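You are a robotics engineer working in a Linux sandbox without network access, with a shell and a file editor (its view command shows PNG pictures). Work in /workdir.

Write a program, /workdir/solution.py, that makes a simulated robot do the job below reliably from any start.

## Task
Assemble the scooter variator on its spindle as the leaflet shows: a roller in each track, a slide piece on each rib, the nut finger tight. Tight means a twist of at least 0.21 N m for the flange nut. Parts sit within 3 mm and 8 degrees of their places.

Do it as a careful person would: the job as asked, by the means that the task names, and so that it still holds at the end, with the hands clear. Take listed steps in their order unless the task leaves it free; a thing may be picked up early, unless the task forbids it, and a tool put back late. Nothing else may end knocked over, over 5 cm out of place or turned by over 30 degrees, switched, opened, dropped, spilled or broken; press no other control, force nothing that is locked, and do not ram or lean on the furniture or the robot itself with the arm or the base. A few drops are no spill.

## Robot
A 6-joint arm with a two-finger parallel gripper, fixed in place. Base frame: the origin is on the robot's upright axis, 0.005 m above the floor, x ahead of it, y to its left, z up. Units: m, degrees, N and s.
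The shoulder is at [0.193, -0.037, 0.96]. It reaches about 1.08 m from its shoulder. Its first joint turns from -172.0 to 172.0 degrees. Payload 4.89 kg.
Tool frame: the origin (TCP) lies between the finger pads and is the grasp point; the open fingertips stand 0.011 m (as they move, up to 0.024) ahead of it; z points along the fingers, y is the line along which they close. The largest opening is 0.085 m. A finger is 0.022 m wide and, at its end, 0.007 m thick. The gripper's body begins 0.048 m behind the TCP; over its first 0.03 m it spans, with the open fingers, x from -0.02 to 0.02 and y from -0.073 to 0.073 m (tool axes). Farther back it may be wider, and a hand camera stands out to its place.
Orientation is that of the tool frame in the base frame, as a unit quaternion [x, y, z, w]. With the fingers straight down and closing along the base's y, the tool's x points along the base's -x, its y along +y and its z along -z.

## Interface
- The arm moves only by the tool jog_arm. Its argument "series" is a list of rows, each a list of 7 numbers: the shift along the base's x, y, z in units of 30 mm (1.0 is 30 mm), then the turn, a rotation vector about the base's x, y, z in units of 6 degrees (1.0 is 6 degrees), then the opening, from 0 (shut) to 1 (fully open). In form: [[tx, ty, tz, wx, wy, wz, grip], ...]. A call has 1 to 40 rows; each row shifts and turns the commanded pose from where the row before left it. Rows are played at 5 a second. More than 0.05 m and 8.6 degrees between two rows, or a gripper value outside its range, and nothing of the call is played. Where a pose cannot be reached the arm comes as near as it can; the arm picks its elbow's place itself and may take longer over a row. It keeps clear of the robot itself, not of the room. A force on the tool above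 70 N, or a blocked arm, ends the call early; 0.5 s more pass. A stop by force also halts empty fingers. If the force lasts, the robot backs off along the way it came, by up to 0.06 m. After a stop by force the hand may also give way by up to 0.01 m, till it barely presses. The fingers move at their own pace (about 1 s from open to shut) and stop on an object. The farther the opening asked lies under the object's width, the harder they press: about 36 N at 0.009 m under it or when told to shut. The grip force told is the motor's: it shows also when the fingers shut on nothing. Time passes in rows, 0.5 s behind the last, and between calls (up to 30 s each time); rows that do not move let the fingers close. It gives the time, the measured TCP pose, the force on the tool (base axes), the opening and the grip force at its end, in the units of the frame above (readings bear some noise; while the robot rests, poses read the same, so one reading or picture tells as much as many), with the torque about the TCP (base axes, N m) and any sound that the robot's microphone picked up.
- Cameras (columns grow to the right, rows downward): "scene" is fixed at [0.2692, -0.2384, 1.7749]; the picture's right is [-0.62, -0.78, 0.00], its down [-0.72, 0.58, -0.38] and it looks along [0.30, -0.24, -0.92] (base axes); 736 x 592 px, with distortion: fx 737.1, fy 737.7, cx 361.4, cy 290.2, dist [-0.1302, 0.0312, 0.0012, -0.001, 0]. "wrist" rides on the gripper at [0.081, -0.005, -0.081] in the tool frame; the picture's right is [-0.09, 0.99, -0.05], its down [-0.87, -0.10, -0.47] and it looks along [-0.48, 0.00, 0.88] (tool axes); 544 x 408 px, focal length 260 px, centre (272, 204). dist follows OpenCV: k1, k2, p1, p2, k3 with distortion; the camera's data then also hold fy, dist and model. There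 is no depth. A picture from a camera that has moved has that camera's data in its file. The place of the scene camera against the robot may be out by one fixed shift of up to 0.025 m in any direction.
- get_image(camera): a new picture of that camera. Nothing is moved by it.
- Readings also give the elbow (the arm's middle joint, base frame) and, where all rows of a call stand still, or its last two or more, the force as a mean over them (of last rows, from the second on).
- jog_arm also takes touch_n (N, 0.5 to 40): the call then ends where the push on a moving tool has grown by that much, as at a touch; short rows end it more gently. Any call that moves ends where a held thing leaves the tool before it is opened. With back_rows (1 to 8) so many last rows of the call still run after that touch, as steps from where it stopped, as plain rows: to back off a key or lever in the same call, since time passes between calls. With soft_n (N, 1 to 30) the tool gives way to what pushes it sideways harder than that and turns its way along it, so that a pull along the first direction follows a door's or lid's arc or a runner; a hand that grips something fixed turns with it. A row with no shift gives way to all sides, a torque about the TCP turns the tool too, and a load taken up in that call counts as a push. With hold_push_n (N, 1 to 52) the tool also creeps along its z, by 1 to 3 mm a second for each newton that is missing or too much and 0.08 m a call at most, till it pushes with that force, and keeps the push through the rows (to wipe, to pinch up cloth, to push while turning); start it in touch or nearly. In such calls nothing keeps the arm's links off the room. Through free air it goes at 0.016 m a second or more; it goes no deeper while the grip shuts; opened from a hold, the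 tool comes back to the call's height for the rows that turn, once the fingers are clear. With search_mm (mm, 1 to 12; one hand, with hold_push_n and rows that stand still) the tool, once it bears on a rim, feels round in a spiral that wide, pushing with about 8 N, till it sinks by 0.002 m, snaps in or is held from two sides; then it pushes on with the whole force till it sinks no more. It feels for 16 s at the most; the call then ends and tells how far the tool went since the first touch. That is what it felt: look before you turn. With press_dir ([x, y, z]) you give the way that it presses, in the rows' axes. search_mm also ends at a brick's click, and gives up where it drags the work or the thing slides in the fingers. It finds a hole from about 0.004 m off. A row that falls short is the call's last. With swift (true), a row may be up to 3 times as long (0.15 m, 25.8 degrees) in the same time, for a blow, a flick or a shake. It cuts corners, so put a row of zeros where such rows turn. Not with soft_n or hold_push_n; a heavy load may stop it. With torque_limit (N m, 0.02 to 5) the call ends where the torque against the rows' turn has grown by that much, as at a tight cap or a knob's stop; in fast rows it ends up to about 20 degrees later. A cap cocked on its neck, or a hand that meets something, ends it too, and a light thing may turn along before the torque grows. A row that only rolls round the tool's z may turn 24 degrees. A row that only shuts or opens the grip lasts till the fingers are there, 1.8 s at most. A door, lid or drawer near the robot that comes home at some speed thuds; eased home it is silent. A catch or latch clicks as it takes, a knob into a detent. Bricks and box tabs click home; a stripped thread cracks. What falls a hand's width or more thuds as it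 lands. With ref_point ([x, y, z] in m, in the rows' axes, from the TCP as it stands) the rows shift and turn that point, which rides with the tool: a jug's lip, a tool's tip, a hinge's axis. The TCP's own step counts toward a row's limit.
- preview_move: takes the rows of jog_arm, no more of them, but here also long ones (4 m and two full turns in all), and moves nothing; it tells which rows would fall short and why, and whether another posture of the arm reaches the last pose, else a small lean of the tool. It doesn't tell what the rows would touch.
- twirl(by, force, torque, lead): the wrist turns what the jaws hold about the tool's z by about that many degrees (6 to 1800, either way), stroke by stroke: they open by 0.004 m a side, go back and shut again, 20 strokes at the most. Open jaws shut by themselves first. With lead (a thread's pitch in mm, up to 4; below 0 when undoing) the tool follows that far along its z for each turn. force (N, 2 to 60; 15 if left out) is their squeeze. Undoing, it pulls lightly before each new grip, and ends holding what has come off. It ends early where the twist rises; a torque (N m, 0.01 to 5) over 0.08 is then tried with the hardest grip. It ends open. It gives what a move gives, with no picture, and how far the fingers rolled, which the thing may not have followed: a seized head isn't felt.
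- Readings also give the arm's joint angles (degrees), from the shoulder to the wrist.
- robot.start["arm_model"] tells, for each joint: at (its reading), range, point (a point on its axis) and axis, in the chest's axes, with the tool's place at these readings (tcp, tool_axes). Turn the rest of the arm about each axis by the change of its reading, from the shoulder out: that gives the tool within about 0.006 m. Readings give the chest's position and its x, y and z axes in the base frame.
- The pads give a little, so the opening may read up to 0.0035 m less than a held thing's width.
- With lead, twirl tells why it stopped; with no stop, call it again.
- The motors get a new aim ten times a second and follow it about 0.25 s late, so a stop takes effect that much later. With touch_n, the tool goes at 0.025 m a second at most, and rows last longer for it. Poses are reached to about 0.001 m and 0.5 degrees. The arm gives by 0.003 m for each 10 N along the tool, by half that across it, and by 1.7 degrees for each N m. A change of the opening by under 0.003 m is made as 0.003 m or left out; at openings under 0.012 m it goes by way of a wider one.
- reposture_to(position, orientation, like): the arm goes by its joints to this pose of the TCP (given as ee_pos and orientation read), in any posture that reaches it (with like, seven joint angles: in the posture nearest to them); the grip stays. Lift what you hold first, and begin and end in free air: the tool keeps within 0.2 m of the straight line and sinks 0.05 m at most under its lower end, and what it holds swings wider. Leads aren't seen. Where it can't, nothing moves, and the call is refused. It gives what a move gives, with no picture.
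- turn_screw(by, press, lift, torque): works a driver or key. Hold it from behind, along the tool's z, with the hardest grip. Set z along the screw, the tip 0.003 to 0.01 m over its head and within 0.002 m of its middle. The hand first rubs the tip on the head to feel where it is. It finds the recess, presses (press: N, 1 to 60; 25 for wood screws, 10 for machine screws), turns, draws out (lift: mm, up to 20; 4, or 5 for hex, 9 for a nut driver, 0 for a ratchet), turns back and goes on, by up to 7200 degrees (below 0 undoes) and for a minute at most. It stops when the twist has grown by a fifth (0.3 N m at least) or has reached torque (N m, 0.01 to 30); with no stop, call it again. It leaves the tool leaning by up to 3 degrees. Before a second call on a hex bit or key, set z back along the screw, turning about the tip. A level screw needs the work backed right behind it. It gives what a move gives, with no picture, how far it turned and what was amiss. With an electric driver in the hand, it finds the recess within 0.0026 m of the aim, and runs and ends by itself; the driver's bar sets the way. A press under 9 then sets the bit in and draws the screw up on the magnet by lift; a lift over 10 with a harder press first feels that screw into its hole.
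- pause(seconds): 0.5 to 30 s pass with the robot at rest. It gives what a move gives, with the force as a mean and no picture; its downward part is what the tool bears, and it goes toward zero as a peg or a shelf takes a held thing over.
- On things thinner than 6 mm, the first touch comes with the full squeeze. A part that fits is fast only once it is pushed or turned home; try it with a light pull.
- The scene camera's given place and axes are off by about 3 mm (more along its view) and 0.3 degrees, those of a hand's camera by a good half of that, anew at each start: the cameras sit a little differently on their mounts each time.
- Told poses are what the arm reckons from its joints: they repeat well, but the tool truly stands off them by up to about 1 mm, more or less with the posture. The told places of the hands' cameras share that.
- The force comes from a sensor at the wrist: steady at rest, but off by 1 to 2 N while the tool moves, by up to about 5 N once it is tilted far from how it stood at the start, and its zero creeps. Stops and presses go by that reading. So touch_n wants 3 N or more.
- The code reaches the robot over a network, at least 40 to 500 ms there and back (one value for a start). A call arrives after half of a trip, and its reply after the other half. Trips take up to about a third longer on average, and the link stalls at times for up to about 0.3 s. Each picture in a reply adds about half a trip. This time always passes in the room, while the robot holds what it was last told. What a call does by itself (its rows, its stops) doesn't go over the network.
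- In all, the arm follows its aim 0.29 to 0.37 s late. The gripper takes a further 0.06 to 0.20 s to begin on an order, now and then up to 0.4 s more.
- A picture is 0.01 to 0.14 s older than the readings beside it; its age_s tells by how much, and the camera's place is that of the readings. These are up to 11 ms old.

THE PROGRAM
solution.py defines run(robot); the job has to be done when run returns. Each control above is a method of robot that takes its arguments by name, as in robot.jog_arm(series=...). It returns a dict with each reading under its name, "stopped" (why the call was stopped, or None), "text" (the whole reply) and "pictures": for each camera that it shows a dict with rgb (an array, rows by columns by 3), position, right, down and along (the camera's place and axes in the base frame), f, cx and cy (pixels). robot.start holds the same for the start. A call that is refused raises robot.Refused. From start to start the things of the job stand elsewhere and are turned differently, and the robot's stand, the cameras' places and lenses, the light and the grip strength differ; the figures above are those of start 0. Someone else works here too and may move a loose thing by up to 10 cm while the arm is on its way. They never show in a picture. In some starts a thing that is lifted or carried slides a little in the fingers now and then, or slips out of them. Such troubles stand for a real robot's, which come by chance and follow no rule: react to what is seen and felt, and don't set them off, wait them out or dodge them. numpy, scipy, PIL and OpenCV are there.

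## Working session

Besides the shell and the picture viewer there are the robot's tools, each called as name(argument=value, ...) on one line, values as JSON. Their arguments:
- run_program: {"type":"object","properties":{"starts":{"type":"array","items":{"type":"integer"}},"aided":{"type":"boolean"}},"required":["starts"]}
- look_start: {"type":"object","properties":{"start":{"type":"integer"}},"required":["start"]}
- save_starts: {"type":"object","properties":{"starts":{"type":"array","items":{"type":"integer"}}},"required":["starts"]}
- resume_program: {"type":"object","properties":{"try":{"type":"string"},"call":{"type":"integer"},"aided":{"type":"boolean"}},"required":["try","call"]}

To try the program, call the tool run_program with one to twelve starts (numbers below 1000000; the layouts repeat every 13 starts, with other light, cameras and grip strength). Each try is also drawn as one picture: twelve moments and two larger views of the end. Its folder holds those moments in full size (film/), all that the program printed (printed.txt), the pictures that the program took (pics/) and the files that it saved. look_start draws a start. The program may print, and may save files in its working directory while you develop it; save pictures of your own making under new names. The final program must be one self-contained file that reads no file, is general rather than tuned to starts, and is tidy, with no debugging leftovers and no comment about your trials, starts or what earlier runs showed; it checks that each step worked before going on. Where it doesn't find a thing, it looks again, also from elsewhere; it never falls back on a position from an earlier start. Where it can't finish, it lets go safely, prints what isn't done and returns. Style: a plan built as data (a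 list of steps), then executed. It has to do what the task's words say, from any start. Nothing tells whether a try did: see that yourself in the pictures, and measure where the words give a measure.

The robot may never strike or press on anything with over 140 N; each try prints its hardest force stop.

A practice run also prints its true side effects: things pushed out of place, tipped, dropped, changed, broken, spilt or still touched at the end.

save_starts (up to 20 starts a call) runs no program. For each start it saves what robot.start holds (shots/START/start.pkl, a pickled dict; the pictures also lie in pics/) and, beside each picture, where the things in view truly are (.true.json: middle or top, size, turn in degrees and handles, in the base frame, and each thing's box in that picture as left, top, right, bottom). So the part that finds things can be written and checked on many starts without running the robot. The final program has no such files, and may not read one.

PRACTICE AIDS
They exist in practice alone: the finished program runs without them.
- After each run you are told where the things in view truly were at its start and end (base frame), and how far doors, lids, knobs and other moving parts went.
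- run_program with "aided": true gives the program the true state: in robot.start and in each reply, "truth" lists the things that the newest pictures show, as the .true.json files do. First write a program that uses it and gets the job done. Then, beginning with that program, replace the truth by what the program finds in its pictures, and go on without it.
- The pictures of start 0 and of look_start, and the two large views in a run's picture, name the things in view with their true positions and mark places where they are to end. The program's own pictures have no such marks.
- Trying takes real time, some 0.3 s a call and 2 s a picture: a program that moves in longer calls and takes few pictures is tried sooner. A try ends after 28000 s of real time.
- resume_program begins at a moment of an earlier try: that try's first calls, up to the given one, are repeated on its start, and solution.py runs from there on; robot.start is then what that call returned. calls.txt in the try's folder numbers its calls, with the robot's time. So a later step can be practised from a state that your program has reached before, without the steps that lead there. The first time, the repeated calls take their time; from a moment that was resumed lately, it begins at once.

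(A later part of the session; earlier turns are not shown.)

```bash
cd /workdir && cat src/g_hand.py src/b_shapes.py
```

```text
# ------------------------------------------------------------------ looking, picking and carrying

HOVER = 45.0                  # how far the hand rises from a grip before it moves sideways
BERTH = 115.0                 # how far from the spindle the hand can turn freely


class Retry(Exception):
    """This attempt came to nothing; another one may do."""


class Handler:
    """Moves the hand about the bench: looks at parts, picks them up and sets them down."""

    def __init__(self, arm, bench):
        self.arm, self.bench, self.links = arm, bench, arm.links
        self.held = None              # the part in the fingers, in the tool frame
        self.blocked = []             # tool poses at or under which the hand met something

    def shape(self, *openings):
        """Points on the hand and its load, in the tool frame."""
        return np.vstack([BODY_POINTS, *map(finger_points, openings), *([self.held.hull()] if self.held else [])])

    def room(self, tool, points, obstacles, enough=10.0):
        """How far those points of the hand, and the wrist, would be from the obstacles."""
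        wrist = clearance(self.links.wrist_points(tool), obstacles, enough + WRIST_RADIUS) - WRIST_RADIUS
        return clearance(tool.to_world(points), obstacles, wrist)

    def travel(self, goal, opening=None):
        """Goes to the goal from above, by the lowest way that clears everything."""
        arm, frame, obstacles = self.arm, self.bench.frame, self.bench.obstacles()
        start, points = arm.aim, self.shape(arm.opening, arm.opening if opening is None else opening)

        def raised(pose, height):
            lowest = pose.to_world(points)[:, 2].min() - frame.p[2]
            return self.links.nearest(pose.shifted(UP * max(0, height - lowest)))

        def approach():
            """A load is turned beside the variator, and taken round it if it is not to go over it."""
            near = next((p for p in np.linspace(start.p, goal.p, 30) if apart(p, frame.p) < BERTH), goal.p)
            first = bearing(near - frame.p)
            sweep, radius = wrap(bearing(goal.p - frame.p) - first), apart(goal.p, frame.p)
            arc = np.linspace([first, max(apart(near, frame.p), BERTH)], [first + sweep, radius],
                              2 + int(abs(sweep) / 25))
            return [Pose([*frame.p[:2], start.p[2]] + heading(angle) * out, goal.axes)
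                    for angle, out in (arc[:-1] if radius > BASE_HALF else arc[:1])]

        def ways():
            heights = (45, 65, 78, 90, 115, 140)
            away = start.shifted(heading(bearing(start.p - frame.p)) * max(0, BERTH - apart(start.p, frame.p)))
            for height in heights if self.held else ():
                near = approach()
                yield ([raised(pose, 45) for pose in (start, away, near[0])]
                       + [raised(pose, height) for pose in (*near, goal)])
            for height in heights:
                yield [raised(start, height), raised(goal, height)]
            front = frame.to_world([60, -110, 0])
            for height in (55, 115, 160):
                yield [raised(pose, height) for pose in (start, Pose(front, start.axes), Pose(front, goal.axes), goal)]

        rated = []
        for way in ways():
            poses = [pose for a, b in zip(way, way[1:]) for pose in arm.way(a, b, 10)[1:]]
            rated.append((sum((10 - self.room(pose, points, obstacles)) ** 3 for pose in poses), way))
            if rated[-1][0] < 40:
                break
        way = min(rated, key=lambda pair: pair[0])[1]
        if min(r for r, _ in rated) > 200: print("tight way", [round(r) for r, _ in rated])  #DBG
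        if arm.move(*way, goal, opening=opening, pace=25 if self.held else 40):
            if self.held:
                self.check_load()
            print("travel stopped", arm.reading["text"][-300:])  #DBG
            self.blocked.append(goal)
            arm.back_off()
            raise Retry("the arm was stopped on its way")

    def viewpoint(self, part, yaw, slant):
        """A free pose from which the camera sees the part toward yaw, slant off the vertical, or None."""
        centre, points, obstacles = part.centre(), self.shape(FULL_OPENING), self.bench.obstacles()
        axes = self.links.nearest(Pose(centre + UP * 60, downward(yaw))).axes
        top = part.hull()[:, 2].max() - centre[2]
        crown = centre + UP * top + COMPASS * part.kind.radius
        for height, back in itertools.product(max(top + 118, 3.6 * part.kind.radius) + np.arange(0, 100, 15), (0, 25, 50)):
            eye = centre + UP * height + axes[:, 0] * (height * np.tan(np.radians(slant)) + back)
            tool = self.links.nearest(Pose(eye - axes @ self.arm.mount.p, axes))
            if (self.room(tool, points, obstacles) >= 9.9 and not self.was_blocked(tool)
                    and hidden(crown, tool.to_world(self.arm.mount.p), self.bench.solids(part)).mean() < 0.45):
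                return tool
        return None

    def look_at(self, part, yaw, slants=(0, 36)):
        views = []
        for slant in slants:
            tool = self.viewpoint(part, yaw, slant)
            if tool is not None:
                self.travel(tool, FULL_OPENING)
                views.append(self.arm.look())
        return views

    def look_closely(self, part, yaw, slants=(0, 36)):
        """Views of a part that lie far enough apart to tell its height."""
        views = self.look_at(part, yaw, slants)
        outward = bearing(part.centre() - self.links.shoulder)
        for other in outward + np.array([0, 50, -50, 90, -90, 130, -130]):
            if any(apart(a.camera.p, b.camera.p) > 55 for a, b in itertools.combinations(views, 2)):
                break
            views += self.look_at(part, other, (36,))
        if not views:
            self.bench.doubt(part)
            raise Retry(f"the {part.kind.name} cannot be seen from anywhere")
        return views

    def inspect(self, part):
        """Measures a loose part anew from close by, and returns it."""
        grip = self.choose_grip(part)
        yaw = lean_and_yaw(grip.tool.axes)[1] if grip else bearing(part.centre() - self.links.shoulder)
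        views, screens = self.look_closely(part, yaw), self.bench.solids(part)
        found = best_fit([part], views, 5, screens, **LOOSE)
        if found.quality < 0.75:
            found = max(found, self.bench.recognise(part.kind, part.centre(), views, 12, part),
                        key=lambda guess: guess.quality)
        print("inspect", part.kind.name, [v.index for v in views], "q %.2f" % found.quality, "moved", found.centre() - part.centre(), "foot %.1f" % (found.foot() - self.bench.frame.p[2]), "lean %.1f" % angle_between(found.upmost(), UP), "tilt %.0f" % found.pose.tilt)  #DBG
        _mark("inspect", found, views)  #DBG
        if part.kind is SLIDER and found.quality > GLIMPSED:
            found = self.find_slot(found, part.pose, views, screens)
        gone = views[-1].shows(found.centre())[0] and rate(found, views[-1:], screens) < 0.15
        if found.quality < GLIMPSED or gone or taken(found.centre(), self.bench.mounted(part.kind)):
            self.bench.doubt(part)
            raise Retry(f"the {part.kind.name} is not where it was seen")
        if part.kind is WASHER and lies_right(found):
            found.pose = self.bench.bedded(found).pose
        elif part.kind.large or not self.bench.uneven(found.centre()):
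            level = fit(found.levelled(), views, screens, shift=(1, 1, 1), spans=(1.5, 1, 1))
            if level.quality > found.quality - 0.07:
                found = level
            else: print("  not level", "%.2f" % level.quality)  #DBG
        part.pose, part.quality = found.pose, found.quality
        return part

    def find_slot(self, slider, before, views, screens):
        """Turns a slide piece's pose to where its slot is seen, looking from more sides if need be.

        Lying on its side it shows no slot; then it counts as turned the way it was before.
        """
        flat = [axis * sign for axis in slider.pose.axes.T[[0, 2]] for sign in (1, -1) if abs(axis[2]) < 0.7]
        sides = sorted((bearing(-face) for face in flat),
                       key=lambda yaw: -abs(wrap(yaw - lean_and_yaw(self.arm.aim.axes)[1])))
        while True:
            turned = [slider.at(slider.pose @ Pose([0, 0, 0], turn(axis * 180))) for axis in (0 * EX, EX, EY, UP)]
            evidence = np.array([0.005 * np.sum(guess.pose.axes * before.axes) for guess in turned])
            if len(flat) < 4:
                evidence += [slot_evidence(guess, views, screens) for guess in turned]
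            print("  slot", evidence, [v.index for v in views])  #DBG
            second, best = np.sort(evidence)[-2:]
            if best - second > 0.09 or len(sides) in (0, 4):
                return fit(turned[evidence.argmax()], views, screens, **LOOSE)
            views += self.look_at(slider, sides.pop(0), (42,))
            slider = fit(slider, views, screens, **LOOSE)

    def choose_grip(self, part, seats=None, expected=()):
        """The best grip that the arm reaches with the hand clear; final only if a seat can be reached with it."""
        obstacles = [*self.bench.obstacles(part), *expected]
        near = [solid for solid in obstacles if solid.distance(part.centre()) < 130]
        second_best = None
        for option in sorted(grip_options(part),
                             key=lambda g: g.cost + 0.03 * abs(self.links.roll(Pose(part.pose.p, g.axes)))):
            if second_best and not option.final:
                break
            if not self.links.reaches(Pose(part.centre() - option.axes[:, 2] * 22 + UP * HOVER, option.axes)):
                continue
            grip = next(filter(None, (placed_grip(part, option, gap, near) for gap in (4.0, 2.5, 1.3))), None)
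            if grip and self.allows(grip.tool, obstacles):
                if not grip.final or seats is None or self.aims(part.at(grip.tool.inverse() @ part.pose), seats):
                    return grip
                second_best = second_best or replace(grip, final=False)
        return second_best

    def allows(self, tool, obstacles):
        """Whether the arm can come down to the pose, with the wrist not leaning out beside the work."""
        frame, above = self.bench.frame, tool.shifted(UP * HOVER)
        known = frame.to_local(np.vstack([*self.bench.footprints, tool.p]))[:, 0]
        wrist = frame.to_local(self.links.wrist_joints(tool)[0])[0]
        return (known.min() - 20 < wrist < known.max() + 20 and self.links.reaches(tool) and self.links.reaches(above)
                and self.room(tool, BODY_POINTS, obstacles) > 6 and not self.was_blocked(above))

    def was_blocked(self, tool):
        return any(np.linalg.norm(tool.p - other.p) < 3 and np.linalg.norm(rotvec_of(tool.axes @ other.axes.T)) < 20
                   for other in self.blocked)

    def aims(self, held, seats):
        """The seats that the arm can bring a held part to, the nearest and most comfortable first."""
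        tools = [(seat @ squared(held).pose.inverse(), seat) for seat in seats]
        tools.sort(key=lambda pair: apart(pair[1].p, self.arm.aim.p) + 0.2 * abs(self.links.roll(pair[0])))
        return [seat for tool, seat in tools
                if tool.axes[2, 2] < -0.9 and self.links.reaches(tool.shifted(UP * HOVER))]

    def pick(self, part, grip):
        """Takes the part with that grip, and sees how it sits in the fingers."""
        arm = self.arm
        lowest = grip.tool.to_world(finger_points(grip.opening))[:, 2].min()
        print("pick", part.kind.name, "final", grip.final, "lean", lean_and_yaw(grip.tool.axes)[0].round(), "roll %.0f" % self.links.roll(grip.tool), "open %.1f" % grip.opening, "tips %.1f" % (lowest - self.bench.frame.p[2]))  #DBG
        self.travel(grip.tool.shifted(UP * HOVER), grip.opening)
        arm.grip(grip.opening)
        arm.settle(grip.tool.shifted(UP * (part.solids()[-1].rims()[:, 2].max() - lowest + 4)), 0.5)
        width = np.ptp(part.solids()[-1].rims() @ grip.tool.axes[:, 1])
        if part.kind is WASHER and grip.final:
            left = arm.lower(grip.tool.p[2] - 5, force=3, pace=1) - 5
            part.pose = part.pose.shifted(UP * np.clip(left, -1, 1))
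        else:
            left = arm.lower(grip.tool.p[2])
            if arm.reading["stopped"]:
                arm.rise(0.3)
        if left > 2.2:
            self.blocked.append(grip.tool.shifted(UP * HOVER))
            arm.rise(HOVER)
            raise Retry("the fingers met something on the way down")
        # A hard squeeze would flip the thin washer out from under the pads.
        arm.grip(max(width - 4.5, 0) if part.kind is WASHER else 0)
        if not arm.holds or abs(arm.opening - width) > (4 if grip.final else 8):
            print("  width %.1f for %.1f, left %.1f" % (arm.opening, width, left))  #DBG
            self.release(grip.opening)
            self.bench.doubt(part)
            raise Retry("the fingers did not close on the part as planned")
        self.bench.loose.remove(part)
        view = arm.look()
        guess = part.at(part.pose.shifted(-view.tool.axes[:, 1] * view.tool.to_local(part.centre())[1]))
        frame = downward(lean_and_yaw(view.tool.axes)[1])
        seen = fit(guess, [view], self.bench.solids(), (2, 0.3, 0.05), (0.01, 0.01, 3), frame=frame)
        self.held = part.at(view.tool.inverse() @ seen.pose)
        if grip.final:
            self.held = squared(self.held)
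        print("  left %.1f width %.1f" % (left, arm.opening), "view", view.index, "q %.2f" % seen.quality, "before", view.tool.to_local(part.centre()), "after", self.held.centre(), "dyaw %.1f" % wrap(seen.pose.yaw - part.pose.yaw))  #DBG
        _mark("pick", seen, [view])  #DBG
        arm.rise(HOVER)
        self.check_load()

    def check_load(self):
        if not self.arm.holds:
            print("LOST", self.arm.reading["stopped"], self.arm.reading["clock"], self.bench.frame.to_local(self.arm.pose.p))  #DBG
            self.held = None
            raise Retry("the part slipped out of the fingers")

    def check_hold(self):
        """Looks whether the held part has slid in the fingers, and notes where it is; returns the view."""
        self.check_load()
        view = self.arm.look()
        before = self.held.at(view.tool @ self.held.pose)
        now = max((fit(before.at(before.pose.shifted(-UP * sunk)), [view], frame=view.tool.axes,
                       shift=(0.7, 0.2, 2), twist=(0.01, 3, 2)) for sunk in (0, 2.5, 5)),
                  key=lambda part: part.quality)
        moved = np.median(np.linalg.norm(view.project(now.hull()) - view.project(before.hull()), axis=1))
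        slid = moved > 1.5 and now.quality > max(rate(before, [view]) + 0.08, GLIMPSED)
        print("  in hand", view.index, view.tool.to_local(now.centre()) - self.held.centre(), rotvec_of(now.pose.axes @ before.pose.axes.T) @ view.tool.axes, "q %.2f %.2f" % (rate(before, [view]), now.quality), "px %.1f open %.1f" % (moved, self.arm.opening), "SLID" if slid else "")  #DBG
        _mark("hold", now, [view])  #DBG
        if slid:
            self.held = now.at(view.tool.inverse() @ now.pose)
        return view

    def release(self, opening=None, rise=HOVER):
        self.arm.grip(opening or self.arm.opening + 7)
        self.held = None
        self.arm.rise(rise)

    def parking(self, level):
        """Places for the held part, lying like that, with the tool's pose for each; the best first."""
        bench, fingers = self.bench, finger_points(self.arm.opening + 8)
        for spot, spin in itertools.product(bench.free_spots(level)[:200], sorted(range(-180, 180, 30), key=abs)):
            part = level.turned(turn(UP * spin)).resting(spot)
            tool = part.pose @ self.held.pose.inverse()
            tool = tool.shifted(UP * max(-0.7, spot[2] + 0.6 - tool.to_world(fingers)[:, 2].min()))
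            if (self.links.slack(Pose(spot + UP * 90, downward(0))) > 35 and abs(self.links.roll(tool)) < 150
                    and self.allows(tool, bench.obstacles())
                    and clearance(tool.to_world(fingers), bench.solids() + bench.walls) > 5):
                yield part.levelled().resting(spot), tool

    def set_down(self, up=None):
        """Puts the held part down where it is easy to take, with up (in the tool frame) upward."""
        arm = self.arm
        now = self.held.at(arm.pose @ self.held.pose)
        level = now.levelled() if up is None else now.turned(swing(arm.pose.axes @ up, UP))
        for part, tool in self.parking(level):
            grip = self.choose_grip(part)
            if grip and (grip.final or grip.up[2] < 0.5):
                self.travel(tool.shifted(UP * HOVER))
                self.check_load()
                arm.move(tool.shifted(UP * 10), pace=12)
                arm.lower(tool.p[2], pace=2)
                left = arm.pose.p[2] - tool.p[2]  #DBG
                print("  set down", self.bench.frame.to_local(part.centre()), "left %.1f" % left, "lean", lean_and_yaw(tool.axes)[0].round(), "drop %.1f" % (self.held.at(arm.pose @ self.held.pose).foot() - part.foot()))  #DBG
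                self.release()
                part.quality = 1.0
                self.bench.loose.append(part)
                return part
        raise Failed("there is no free spot for the " + level.kind.name)

# ------------------------------------------------------------------ models of the parts
# An edge sample is a row: point, tangent, the normals of its two faces, kind, weight and
# its lighter side as seen from above (1 left, -1 right, 0 either).

SHARP, OUTLINE = 0, 1


def line(a, b, first=UP, second=UP, kind=SHARP, weight=1.0, step=1.6, light=0):
    a, b = np.array(a, float), np.array(b, float)
    count = max(2, int(np.linalg.norm(b - a) / step))
    points = a + (b - a) * np.linspace(0, 1, count + 2)[1:-1, None]
    return np.c_[points, np.tile([*unit(b - a), *first, *second, kind, weight, light], (count, 1))]


def strip(a, b, half, step):
    """Both edges of a narrow, light top face that runs along x."""
    return np.vstack([line(a + EY * half * side, b + EY * half * side, step=step, light=-side)
                      for side in (-1, 1)])


def circle(radius, z, face=UP, side=0, kind=SHARP, weight=1.0, count=24, arc=(0, 360), at=(0, 0), light=0):
    """A level circle between a flat face and a wall that faces out (side 1) or in (-1)."""
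    out = np.array([heading(a) for a in np.linspace(*arc, 2 * count + 1)[1::2]])
    flat = np.tile(face, (count, 1))
    return np.c_[out * radius + [*at, z], np.cross(UP, out), flat, out * side if side else flat,
                 np.tile([kind, weight, light], (count, 1))]


def around(count, edges, start=0.0):
    """The edges repeated evenly about the z axis."""
    edges = np.vstack(edges)
    return np.vstack([np.c_[(edges[:, :12].reshape(-1, 3) @ turn(UP * a).T).reshape(-1, 12),
                            edges[:, 12:]] for a in start + np.arange(count) * 360 / count])


def barrel(radius, low, high, weight=1.0, step=2.0):
    """The outline of an upright cylinder's wall."""
    return around(40, [line([radius, 0, low], [radius, 0, high], heading(-4.5), heading(4.5),
                            OUTLINE, weight, step)])


def box(half):
    edges = []
    for i, j, k in ((0, 1, 2), (1, 2, 0), (2, 0, 1)):
        for a, b in itertools.product((-1, 1), repeat=2):
            first, second, along = a * np.eye(3)[i], b * np.eye(3)[j], np.eye(3)[k]
            edges.append(line((first + second - along) * half, (first + second + along) * half,
                              first, second))
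    return np.vstack(edges)


def block(half, low, high, at=(0, 0), yaw=0.0):
    return Solid(Pose([at[0], at[1], low], turn(UP * yaw)), high - low, 0, half)


STANDING, LYING, SIDEWAYS, INVERTED = np.eye(3), turn(EX * 90), turn(EY * 90), turn(EX * 180)


@dataclass(eq=False)
class Kind:
    """A kind of part. Its z axis is its axis of symmetry, upright when it stands."""
    name: str
    edges: np.ndarray
    solids: list              # the last one is what the pads take hold of
    bite: float = 0.0         # how far the fingertips go down over it
    offset: float = 0.0       # how far from the pads' middle it is held for fitting
    rests: tuple = ((STANDING, 0),)   # ways to lie, each with the turn after which it looks the same
    rings: tuple = ()         # radius and height over the bench of the circles that give it away
    colour: tuple = None      # mix of red, green and blue in which it alone stands out
    centred: bool = True      # whether the spindle goes through it

    def __post_init__(self):
        self.edges = np.vstack(self.edges)
        points = self.edges[:, :3]
        self.radius = np.hypot(points[:, 0], points[:, 1]).max()
        self.large = bool(self.radius > 20)       # small parts may lie on it
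        self.low = min(s.pose.p[2] for s in self.solids)
        self.high = max(s.pose.p[2] + s.height for s in self.solids)


BASE_HALF, BASE_TOP, BOLT_AT, DISC_TOP, SPINDLE_TOP = 62.0, 5.6, 52.3, 38.0, 95.8
TRACK_FLOOR, RIM_TOP, HUB_TOP, HUB_RADIUS, RIB_TOP = 10.7, 28.4, 31.1, 13.3, 38.0
ROLLER_RADIUS, ROLLER_HALF = 7.5, 6.2
SLIDER_HALF, SLOT_HALF, SLOT_TOP = np.array([5.72, 4.8, 8.0]), 1.65, 1.3
NOTCH_INNER, NOTCH_HALF = 30.1, 5.25
ROLLER_AT, SLIDER_AT = 22.0, 36.6     # from the spindle's axis
RAMP_AT = 33.8                        # the upper end of a track, for a roller
GREEN = (-1.6, 1.4, 0.2)
VARIATOR = cylinder(46, 0, 84)        # the room that it takes when it is complete

BASE = Kind("spindle base", [
    circle(45.9, 28.6, count=72), circle(4.65, SPINDLE_TOP, count=16), barrel(5.7, 42, 80, step=4),
    around(4, [line([BASE_HALF, -55, BASE_TOP], [BASE_HALF, 55, BASE_TOP], weight=0.6, step=6),
               circle(5.0, 10.5, count=10, at=(BOLT_AT, BOLT_AT))])],
    [block((BASE_HALF, BASE_HALF), 0, BASE_TOP), cylinder(46, 0, 29),
     cylinder(36, 0, 33), cylinder(20, 0, DISC_TOP), cylinder(6, 0, SPINDLE_TOP),
     *(cylinder(6.5, 0, 10.5, (a * BOLT_AT, b * BOLT_AT)) for a in (-1, 1) for b in (-1, 1))])
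BOARD = Kind("parts board", [
    around(2, [line([80, -100, 10], [80, 100, 10], step=6), line([-80, 100, 10], [80, 100, 10], step=6)])],
    [block((80, 100), 0, 10), block((20.5, 3.5), 0, 20, (55, -70)),
     *(block((71, 2.2), 0, 12.5, (0, y)) for y in (7, 23, 62, 78))])
BUSH = Kind("drive bush", [
    circle(9.45, 33.1, UP, 1, count=32), circle(6.0, 32.2), barrel(9.55, 0, 33, step=2.5),
    circle(9.45, 0.1, -UP, 1, count=32), circle(6.0, 1.0, -UP)],
    [cylinder(9.6, 0, 33.2)], bite=18, rests=((STANDING, 0), (LYING, 180)),
    rings=((9.5, 33), (6.35, 33)))
PULLEY = Kind("sliding pulley", [
    circle(45.9, RIM_TOP, count=60, light=1), circle(43.0, RIM_TOP, count=48, light=-1),
    circle(9.8, HUB_TOP, light=-1),
    around(6, [strip([inner, y, low], [outer, y, high], 0.87, 2.4) for y in (-7.65, 7.65)
               for inner, low, outer, high in ((15, 16.5, 23, 16.5), (26, 16.7, 41, 24.5))], start=30),
    around(3, [strip([35.5, 0, 37.1], [43.3, 0, 37.1], 1.1, 1.2)]
           + [line([x, y, low], [x, y, 36.1], EX * out, EY * np.sign(y), OUTLINE, step=2.5)
              for x, low, out in ((34.5, 18, -1), (43.6, 29, 1)) for y in (-1.35, 1.35)])],
    [cylinder(46, 0, 16), *(cylinder(46, 0, top, bore=r) for r, top in ((31, 19), (37, 22), (43.3, RIM_TOP))),
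     *(block((4.75, 1.35), 0, RIB_TOP, heading(a) * 39.25, a) for a in (0, 120, 240)),
     cylinder(HUB_RADIUS, 16, HUB_TOP)], bite=12, rests=((STANDING, 120),),
    rings=((45.9, RIM_TOP), (12.6, HUB_TOP), (9.8, HUB_TOP)))
ROLLER = Kind("roller", [
    *(circle(ROLLER_RADIUS - 0.4, ROLLER_HALF * end, UP * end, 1, OUTLINE) for end in (1, -1)),
    barrel(ROLLER_RADIUS, -ROLLER_HALF, ROLLER_HALF, step=1.3)],
    [cylinder(ROLLER_RADIUS, -ROLLER_HALF, ROLLER_HALF)], bite=4.4, offset=9.5,
    rests=((LYING, 180), (STANDING, 0)), colour=GREEN, centred=False)
PLATE = Kind("ramp plate", [
    circle(12.25, 13.0), circle(5.9, 13.0, count=16),
    around(3, [circle(42, 3.0, count=20, arc=(9, 111)),
               line([NOTCH_INNER, -NOTCH_HALF, 3.0], [NOTCH_INNER, NOTCH_HALF, 3.0]),
               *(line([NOTCH_INNER, y, 3.0], [41.5, y, 3.0]) for y in (-NOTCH_HALF, NOTCH_HALF))])],
    [cylinder(42, 0, 3.0), cylinder(12.25, 3.0, 13.1)], bite=8.2, rests=((STANDING, 120),),
    rings=((42, 3.0), (12.25, 13.0), (5.9, 13.0)))
SLIDER = Kind("slide piece", [box(SLIDER_HALF)],
              [block(SLIDER_HALF[:2], -SLIDER_HALF[2], SLIDER_HALF[2])], bite=6.5,
              rests=((STANDING, 180), (LYING, 180), (SIDEWAYS, 180)), centred=False)
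WASHER = Kind("thrust washer", [
    *(circle(12.4, 1.35 * end, UP * end, 1, OUTLINE, count=40) for end in (1, -1)),
    *(circle(6.4, 1.35 * end, UP * end, -1, OUTLINE) for end in (1, -1))],
    [cylinder(12.5, -1.4, 1.4)], bite=2.7, rests=((STANDING, 0), (turn(EY * 25), 360)),
    rings=((12.4, 4), (6.4, 4)))
NUT = Kind("flange nut", [
    circle(11.95, 1.9, side=1, count=32, weight=0.7), circle(6.1, 12.6),
    around(6, [line([9.0, -5.2, 12.6], [9.0, 5.2, 12.6], UP, EX, step=2),
               line([9.0, 5.2, 2.2], [9.0, 5.2, 12.6], EX, heading(60), OUTLINE, step=2)]),
    circle(11.95, 0, -UP, count=32), circle(6.4, 0, -UP)],
    [cylinder(12, 0, 2.2), cylinder(9.2, 2.2, 12.6)], bite=8.4,
    rests=((STANDING, 60), (INVERTED, 60), (turn(EY * 105), 360)),
    rings=((6.1, 12.6), (9.4, 12.6), (12, 2)))


@dataclass(eq=False)
class Part:
    kind: Kind
    pose: Pose
    scale: float
    quality: float = 0.0      # share of the model's visible edges found in the pictures

    def at(self, pose):
        return Part(self.kind, pose, self.scale)

    def solids(self):
        return [s.placed(self.pose, self.scale) for s in self.kind.solids]

    def centre(self):
        return self.pose.to_world(UP * (self.kind.low + self.kind.high) / 2 * self.scale)

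    def hull(self):
        return np.vstack([solid.rims() for solid in self.solids()])

    def foot(self):
        return self.hull()[:, 2].min()

    def turned(self, rotation):
        """The same part, turned about its centre."""
        centre = self.centre()
        return self.at(Pose(centre + rotation @ (self.pose.p - centre), rotation @ self.pose.axes))

    def resting(self, spot):
        """The same part, shifted so that it rests on the spot."""
        return self.at(self.pose.shifted(spot - [*self.centre()[:2], self.foot()]))

    def upmost(self):
        """The direction in the part that would be straight up if it lay on a level surface."""
        axes = self.pose.axes
        if self.kind is not SLIDER and abs(axes[2, 2]) < 0.7:
            return unit(UP - axes[:, 2] * axes[2, 2])
        index = abs(axes[2]).argmax() if self.kind is SLIDER else 2
        return axes[:, index] * np.sign(axes[2, index])

    def levelled(self):
        return self.turned(swing(self.upmost(), UP))


def ways_to_lie(kind, scale, spot):
    """The part on the spot, on each of its faces and turned every way."""
    return [Part(kind, Pose(spot, turn(UP * yaw) @ rest), scale).resting(spot)
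            for rest, period in kind.rests for yaw in range(0, max(period, 1), 5 if kind.large else 15)]


def ways_to_lodge(kind, scale, spot):
    """The part at every slant, sunk more or less into uneven ground."""
    return [Part(kind, Pose(spot, axes), scale).resting(spot - UP * sunk)
            for axes, sunk in zip(Rotation.random(200, 0).as_matrix(), itertools.cycle((0, 2.5, 5)))]


# ------------------------------------------------------------------ model of the hand

FULL_OPENING, PAD_HALF, PAD_THICK = 85.0, 11.0, 7.0
WRIST_RADIUS = 45.0


def tip_reach(opening):
    """How far the fingertips stand ahead of the TCP; the fingers swing on parallel links."""
    return float(np.sqrt(57.5 ** 2 - (opening / 2 - 5.5) ** 2)) - 33.3


def finger_slabs(opening):
    """One finger as slabs, each between two sections: z, half width in x, inner y, outer y."""
    tip, y = tip_reach(opening), opening / 2
    pad = [(tip - back, PAD_HALF, y, y + PAD_THICK) for back in (0, 14, 37)]
    links = [(tip - 6, 7, y, y + 10.5), (tip - 10, 7, y, y + 13), (tip - 22, 7, y, y + 13),
             (tip - 37, 7, y, y + 13), (tip - 41, 19.5, y, y + 16), (tip - 49, 19.5, y, y + 32),
             (-62, 19.5, 0, max(63, y + 32)), (-80, 19.5, 0, 68)]
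    return [*zip(pad, pad[1:]), *zip(links, links[1:])]


def finger_points(opening):
    """Points on both fingers and their links, in the tool frame."""
    levels = np.vstack([np.linspace(a, b, 2, endpoint=False) for a, b in finger_slabs(opening)])
    return np.array([[x * half, side * y, z] for z, half, inner, outer in levels
                     for x in (-1, -0.5, 0, 0.5, 1) for y in (inner, outer) for side in (-1, 1)])


def swept_tips(opening, width):
    """Points close together on the area that the fingertips sweep as they shut on that width."""
    return np.array([[x, side * y, tip_reach(max(width, 2 * (y - PAD_THICK)))] for side in (-1, 1)
                     for x in np.linspace(-PAD_HALF, PAD_HALF, 11)
                     for y in np.linspace(width / 2, opening / 2 + PAD_THICK, 6)])


def body_points():
    """Points on the hand's body, its camera and the arm's last link, in the tool frame."""
    camera = itertools.product(range(58, 103, 11), range(-22, 23, 11), (-64, -104))
    plug = itertools.product((-62, -51), range(-18, 19, 12), (-82, -120))
    return np.vstack([*(COMPASS * 42 + UP * z for z in (-80, -105, -130, -180)), list(camera), list(plug)])


BODY_POINTS = body_points()
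```

```bash
cd /workdir && cat src/a_geom.py src/d_arm.py; cat dev/tail_common.py; cat dev/marks.py; cat dev/st.sh
```

```text
"""Assembles the scooter variator on its spindle, in the leaflet's order.

Lengths are millimetres and angles degrees, in the robot's base frame. Each part has an
edge model at nominal size; poses, the common scale, all heights and the hand camera's
mounting error are measured anew by fitting those models to pictures.
"""
import itertools
from collections import Counter
from contextlib import suppress
from dataclasses import dataclass, replace
from functools import partial

import cv2
import numpy as np
from scipy.optimize import linprog
from scipy.spatial import ConvexHull
from scipy.spatial.transform import Rotation

EX, EY, UP = np.eye(3)


class Failed(Exception):
    """A step cannot be finished."""


# ------------------------------------------------------------------ geometry

def unit(v):
    return v / np.maximum(np.linalg.norm(v, axis=-1, keepdims=True), 1e-9)


def wrap(angle, period=360.0):
    return (angle + period / 2) % period - period / 2


def heading(angle):
    return np.array([np.cos(np.radians(angle)), np.sin(np.radians(angle)), 0.0])


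COMPASS = np.array([heading(a) for a in np.arange(7.5, 360, 15)])


def bearing(v):
    return float(np.degrees(np.arctan2(v[1], v[0])))


def apart(a, b):
    """Horizontal distance."""
    return float(np.hypot(a[0] - b[0], a[1] - b[1]))


def angle_between(a, b):
    return float(np.degrees(np.arctan2(np.linalg.norm(np.cross(a, b)), a @ b)))


def turn(rotvec):
    return cv2.Rodrigues(np.radians(np.asarray(rotvec, float)))[0]


def rotvec_of(matrix):
    return Rotation.from_matrix(matrix).as_rotvec(degrees=True)


def swing(a, b):
    """The shortest rotation that takes direction a to direction b."""
    return turn(unit(np.cross(a, b)) * angle_between(a, b))


def downward(yaw):
    """Tool axes with the fingers down and the hand camera looking toward the bearing yaw."""
    return turn(UP * yaw) @ np.diag([-1.0, 1.0, -1.0])


def lean_and_yaw(axes):
    """Splits tool axes so that axes = turn(lean) @ downward(yaw)."""
    lean = swing(-UP, axes[:, 2])
    return rotvec_of(lean), bearing(-lean.T @ axes[:, 0])


class Pose:
    def __init__(self, p, axes=None):
        self.p = np.array(p, float)
        self.axes = np.eye(3) if axes is None else axes

    def __matmul__(self, other):
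        return Pose(self.to_world(other.p), self.axes @ other.axes)

    def inverse(self):
        return Pose(-self.p @ self.axes, self.axes.T)

    def to_world(self, points):
        return np.asarray(points) @ self.axes.T + self.p

    def to_local(self, points):
        return (points - self.p) @ self.axes

    def shifted(self, by):
        return Pose(self.p + by, self.axes)

    @property
    def yaw(self):
        return bearing(self.axes[:, 0])

    @property
    def tilt(self):
        return angle_between(self.axes[:, 2], UP)


@dataclass
class Solid:
    """A prism with a rounded rectangular section, standing on its pose's origin."""
    pose: Pose
    height: float
    radius: float = 0.0
    half: tuple = (0.0, 0.0)
    bore: float = -np.inf

    def placed(self, pose, scale):
        return Solid(pose @ Pose(self.pose.p * scale, self.pose.axes), self.height * scale,
                     self.radius * scale, (self.half[0] * scale, self.half[1] * scale), self.bore * scale)

    def rims(self):
        """Points round its lower and upper rim."""
        section = COMPASS * self.radius + np.sign(COMPASS) * [*self.half, 0]
        return self.pose.to_world(np.vstack([section, section + UP * self.height]))

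    def distance(self, points):
        """Signed distance of points from the solid."""
        def outside(a, b):
            return np.hypot(np.maximum(a, 0), np.maximum(b, 0)) + np.minimum(np.maximum(a, b), 0)

        q = self.pose.to_local(points)
        section = outside(abs(q[..., 0]) - self.half[0], abs(q[..., 1]) - self.half[1])
        return outside(np.maximum(section - self.radius, self.bore - section),
                       abs(q[..., 2] - self.height / 2) - self.height / 2)


def cylinder(radius, low, high, at=(0, 0), bore=-np.inf):
    return Solid(Pose([at[0], at[1], low]), high - low, radius, bore=bore)


def clearance(points, solids, enough=30.0):
    """The least distance between the points and the solids, capped at enough."""
    centre = points.mean(0)
    spread = np.linalg.norm(points - centre, axis=1).max()
    least = enough
    for solid in solids:
        if solid.distance(centre) - spread < least:
            least = min(least, solid.distance(points).min())
    return float(least)



# ------------------------------------------------------------------ the arm

ROW_SHIFT, ROW_TURN = 30.0, 6.0       # the units of a row
MAX_ROWS, MAX_ROLL = 40, 168.0


class Links:
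    """What the arm can reach, from the joint model given at the start."""

    def __init__(self, start):
        model = start["arm_model"]
        point, axis = np.array(model["point"]) * 1000, np.array(model["axis"])
        self.shoulder = point[0] + np.array(start["chest position"]) * 1000
        self.length = sum(np.linalg.norm(np.cross(point[b] - point[a], axis[1])) for a, b in ((1, 3), (3, 4)))
        self.aside = (point[6] - point[0]) @ axis[1]
        self.wrist = abs((point[6] - point[5]) @ axis[5])
        self.hand = (np.array(model["tcp"]) * 1000 - point[5]) @ axis[6]

    def facing(self, tool):
        """The first joint's angle."""
        centre = tool.p - self.hand * tool.axes[:, 2] - self.shoulder
        return bearing(centre) - np.degrees(np.arcsin(min(1, self.aside / np.hypot(*centre[:2]))))

    def roll(self, tool):
        """How far the last joint stands from the middle of its range."""
        return wrap(lean_and_yaw(tool.axes)[1] - self.facing(tool))

    def wrist_joints(self, tool):
        """The centres of the three wrist joints, from the hand to the forearm."""
        z, side = tool.axes[:, 2], heading(self.facing(tool) + 90)
        return tool.p - np.cumsum([self.hand * z, self.wrist * unit(np.cross(z, side)), self.aside * side], 0)

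    def wrist_points(self, tool):
        """Points along the axes of the wrist's housings."""
        joints = self.wrist_joints(tool)
        ways = unit(np.diff(joints, axis=0, prepend=[tool.p]))
        return np.vstack([joints + 18 * ways, joints - 45 * ways])

    def slack(self, tool):
        """How much farther the arm could stretch."""
        return self.length - np.linalg.norm(self.wrist_joints(tool)[-1] - self.shoulder)

    def reaches(self, tool):
        return self.slack(tool) > 8 and abs(self.roll(tool)) < MAX_ROLL

    def nearest(self, tool):
        """The pose, drawn toward the robot and turned until it is within reach."""
        while self.slack(tool) < 10 and apart(tool.p, self.shoulder) > 300:
            tool = tool.shifted(3 * heading(bearing(self.shoulder - tool.p)))
        roll = self.roll(tool)
        return Pose(tool.p, tool.axes @ turn(UP * (roll - np.clip(roll, -MAX_ROLL, MAX_ROLL))))


class Arm:
    """The arm with its gripper and its hand camera."""

    def __init__(self, robot):
        self.robot, self.links = robot, Links(robot.start)
        self.reading = robot.start
        self.home = self.aim = self.pose
        self.asked_opening, self.trail = FULL_OPENING, []
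        self.told_mount = self.pose.inverse() @ camera_pose(robot.start["pictures"]["wrist"])
        self.mount = self.told_mount.shifted(0)

    @property
    def pose(self):
        return Pose(np.array(self.reading["ee_pos"]) * 1000,
                    Rotation.from_quat(self.reading["orientation"]).as_matrix())

    @property
    def opening(self):
        return float(np.clip(self.reading["opening"] * 1000, 0, FULL_OPENING))

    @property
    def holds(self):
        """Whether something keeps the fingers from closing as far as they were asked to."""
        return self.opening > self.asked_opening + 1.8

    def call(self, control, aim=None, **arguments):
        """Runs one of the robot's controls; returns why it stopped early, if it did.

        The arm lands with some scatter round the commanded pose, so each reading corrects
        what is known of that pose only in part.
        """
        self.reading = getattr(self.robot, control)(**arguments)
        self.aim = self.pose
        if aim is not None and not self.reading["stopped"]:
            shift, twist = self.aim.p - aim.p, rotvec_of(self.aim.axes @ aim.axes.T)
            if np.linalg.norm(shift) < 1.5 and np.linalg.norm(twist) < 1:
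                self.aim = Pose(aim.p + 0.3 * shift, turn(0.3 * twist) @ aim.axes)
        return self.reading["stopped"]

    def _row(self, shift=(0, 0, 0), rotvec=(0, 0, 0)):
        return [*(float(s / ROW_SHIFT) for s in shift), *(float(r / ROW_TURN) for r in rotvec),
                float(np.clip(self.asked_opening / FULL_OPENING, 0, 1))]

    def way(self, start, goal, pace):
        """Poses a row apart along a straight line, with the hand turning the way that its last joint allows."""
        (lean, yaw), (end_lean, _) = lean_and_yaw(start.axes), lean_and_yaw(goal.axes)
        links = self.links
        spin = wrap(links.facing(goal) - links.facing(start)) + links.roll(goal) - links.roll(start)
        count = 1 + int(max(np.linalg.norm(goal.p - start.p) / pace,
                            (abs(spin) + np.linalg.norm(end_lean - lean)) / min(pace, 8.4)))
        poses = [Pose(start.p + (goal.p - start.p) * t,
                      turn(lean + (end_lean - lean) * t) @ downward(yaw + spin * t))
                 for t in np.linspace(0, 1, count + 1)]
        poses[1:-1] = [pose if links.slack(pose) > 4 else links.nearest(pose) for pose in poses[1:-1]]
        return poses

    def move(self, *goals, opening=None, pace=40.0, rest=0, **limits):
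        """Moves through the goals at pace millimetres or degrees a row; returns why it stopped early."""
        if opening is not None:
            self.asked_opening = opening
        poses = [self.aim]
        for goal in goals:
            poses += self.way(poses[-1], goal, pace)[1:]
        poses += poses[-1:] * rest
        self.trail = poses
        for first in range(0, len(poses) - 1, MAX_ROWS):
            leg = poses[first:first + MAX_ROWS + 1]
            rows = [self._row(b.p - a.p, rotvec_of(b.axes @ a.axes.T)) for a, b in zip(leg, leg[1:])]
            stopped = self.call("jog_arm", leg[-1], series=rows, **limits)
            if stopped:
                return stopped
        return None

    def back_off(self):
        """Goes back a few rows along the way it came."""
        here = np.argmin([np.linalg.norm(pose.p - self.aim.p) + 100 * np.linalg.norm(pose.axes - self.aim.axes)
                          for pose in self.trail])
        self.move(*self.trail[max(here - 4, 0):max(here, 1)][::-1], pace=15)

    def lower(self, height, force=4.0, pace=2.5):
        """Sinks to that height, or until the hand or its load touches; returns the way left."""
        self.move(self.aim.shifted(UP * (height - self.aim.p[2])), pace=pace, touch_n=force)
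        return float(self.pose.p[2] - height)

    def rise(self, by, pace=12.0):
        straight = self.aim.shifted(UP * min(by, 20))
        return self.move(straight, self.links.nearest(self.aim.shifted(UP * by)), pace=pace)

    def settle(self, goal, within):
        """Comes down to the goal, anew until the TCP stands within so much of it along the tool's x and y."""
        self.move(goal, pace=6)
        for attempt in range(10):
            if np.all(abs(goal.to_local(self.pose.p)[:2]) < np.add(within, 0.015 * attempt)):
                break
            self.move(goal.shifted(UP * 2), goal, pace=3)
        _SETTLE.append(attempt)  #DBG

    def grip(self, opening):
        self.move(opening=opening, rest=2)

    def twirl(self, torque, pitch):
        """Screws in what the fingers hold, for some strokes; returns why it stopped. It ends open."""
        stopped = self.call("twirl", by=1800, torque=torque, lead=pitch)
        self.asked_opening = self.opening
        return stopped

    def look(self):
        picture = self.robot.get_image(camera="wrist")["pictures"]["wrist"]
        seen_from = camera_pose(picture) @ self.told_mount.inverse()
        tool = Pose(0.7 * self.pose.p + 0.3 * seen_from.p, seen_from.axes)
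        return View(picture, tool, self.mount, self.opening)


# ---------------------------------------------------------------- DEV ONLY
import pickle as _pickle, time as _time, traceback as _tb
np.set_printoptions(suppress=True, linewidth=170, precision=2)
VIEWS = []
_look = Arm.look
def _logged_look(self):
    v = _look(self); v.index = len(VIEWS)
    VIEWS.append(dict(rgb=cv2.imencode('.png', v.rgb)[1], f=float(v.focal[0]), told=(v.told.p, v.told.axes), tool=(v.tool.p, v.tool.axes), opening=self.opening,
                      mount=(self.mount.p, self.mount.axes), clock=self.reading['clock'], truth=self.reading.get('truth')))
    return v
Arm.look = _logged_look
def _dump(**extra):
    _pickle.dump(dict(views=VIEWS, **extra), open('views.pkl', 'wb'))
_JOB = []; MARKS = []; _SETTLE = []
def _mark(tag, part, views):
    MARKS.append((tag, part.kind.name, part.pose.p, part.pose.axes, part.scale, part.quality, [v.index for v in views]))
def _after_survey(job): pass
_run = run
import builtins as _b
_LOG = []
def print(*a):
    _LOG.append(' '.join(str(x) for x in a))
    if len(a) == 1 and ('Stopped' in str(a[0]) or 'again' in str(a[0])): _b.print(*a)
def run(robot):
    t = _time.time()
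    try:
        _run(robot)
    except Exception:
        _LOG.append(_tb.format_exc()); _b.print(_tb.format_exc()[-300:])
    finally:
        job = _JOB[0]; b = job.bench.base if job.bench else None
        _dump(truth=robot.start.get('truth'), marks=MARKS, mount=(job.arm.mount.p, job.arm.mount.axes), **(dict(base=(b.pose.p, b.pose.axes, b.scale)) if b else {}))
        _LOG.append('real %.0f s, cpu %.0f s' % (_time.time() - t, _time.process_time()))
        open('log.txt', 'w').write('\n'.join(_LOG) + '\n')
_ASIDE = [0] * 99
_call = Arm.call
_KEYS = set()
def _logged_call(self, control, aim=None, **a):
    r = _call(self, control, aim, **a)
    if not _KEYS: _KEYS.update(self.reading); _KEYS.update(['mean force', 'fingers rolled', 'strokes', 'truth', 'pictures'])
    for k in [k for k in set(self.reading) - _KEYS if not k.startswith(('stop', 'twirl'))]: print('   NOTE', k, str(self.reading[k])[:120], self.reading['clock'])
    if r and 'as much as was asked' not in r and control != 'twirl': print('   STOP', r[:110], self.reading['clock'])
    return r
Arm.call = _logged_call
def _cand(*a): pass
from lib import *
KINDS={k.name:k for k in (BUSH,PULLEY,ROLLER,PLATE,SLIDER,WASHER,NUT,BASE)}
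def marks(d): return [(m[0],Part(KINDS[m[1]],Pose(m[2],m[3]),m[4],m[5]),m[6]) for m in d['marks']]
if __name__=='__main__':
    ims=[]; Z=int(os.environ.get('Z',260))
    for a in sys.argv[1:]:
        if 'start' in a: d=load(a); continue
        a=a.split('-')
        for i in range(int(a[0]),int(a[-1])+1):
            ms=[m for m in marks(d) if i in m[2]]
            if ms:
                tag,p,_=ms[0]; ims.append(overlay(p,d['views'][i],Z,margin=8 if p.kind.large else int(os.environ.get("M",30)),text=f'{i} {tag} {p.quality:.2f}'))
            else: ims.append(cv2.putText(cv2.resize(d['views'][i].rgb[...,::-1],(Z,Z*3//4)),str(i),(3,14),0,0.45,(0,255,255),1))
    mont(ims,min(5,len(ims)),'v/a.png')
#!/bin/bash
# st.sh RUN : one-line summaries
for r in /workdir/runs/$1_start*; do echo "== $(basename $r): OK $(grep -c 'confirm OK' $r/log.txt) $(grep 'confirm OK' $r/log.txt | tail -1 | sed 's/.* t /t /') $(tail -1 $r/log.txt)"; grep -E "BAD|again|Stopped|LOST|SLID|STOP.*(force|block)|heard|set down|Error|tight way|not level|nudge" $r/log.txt | cut -c1-${W:-150} | head -${N:-14}; done
```

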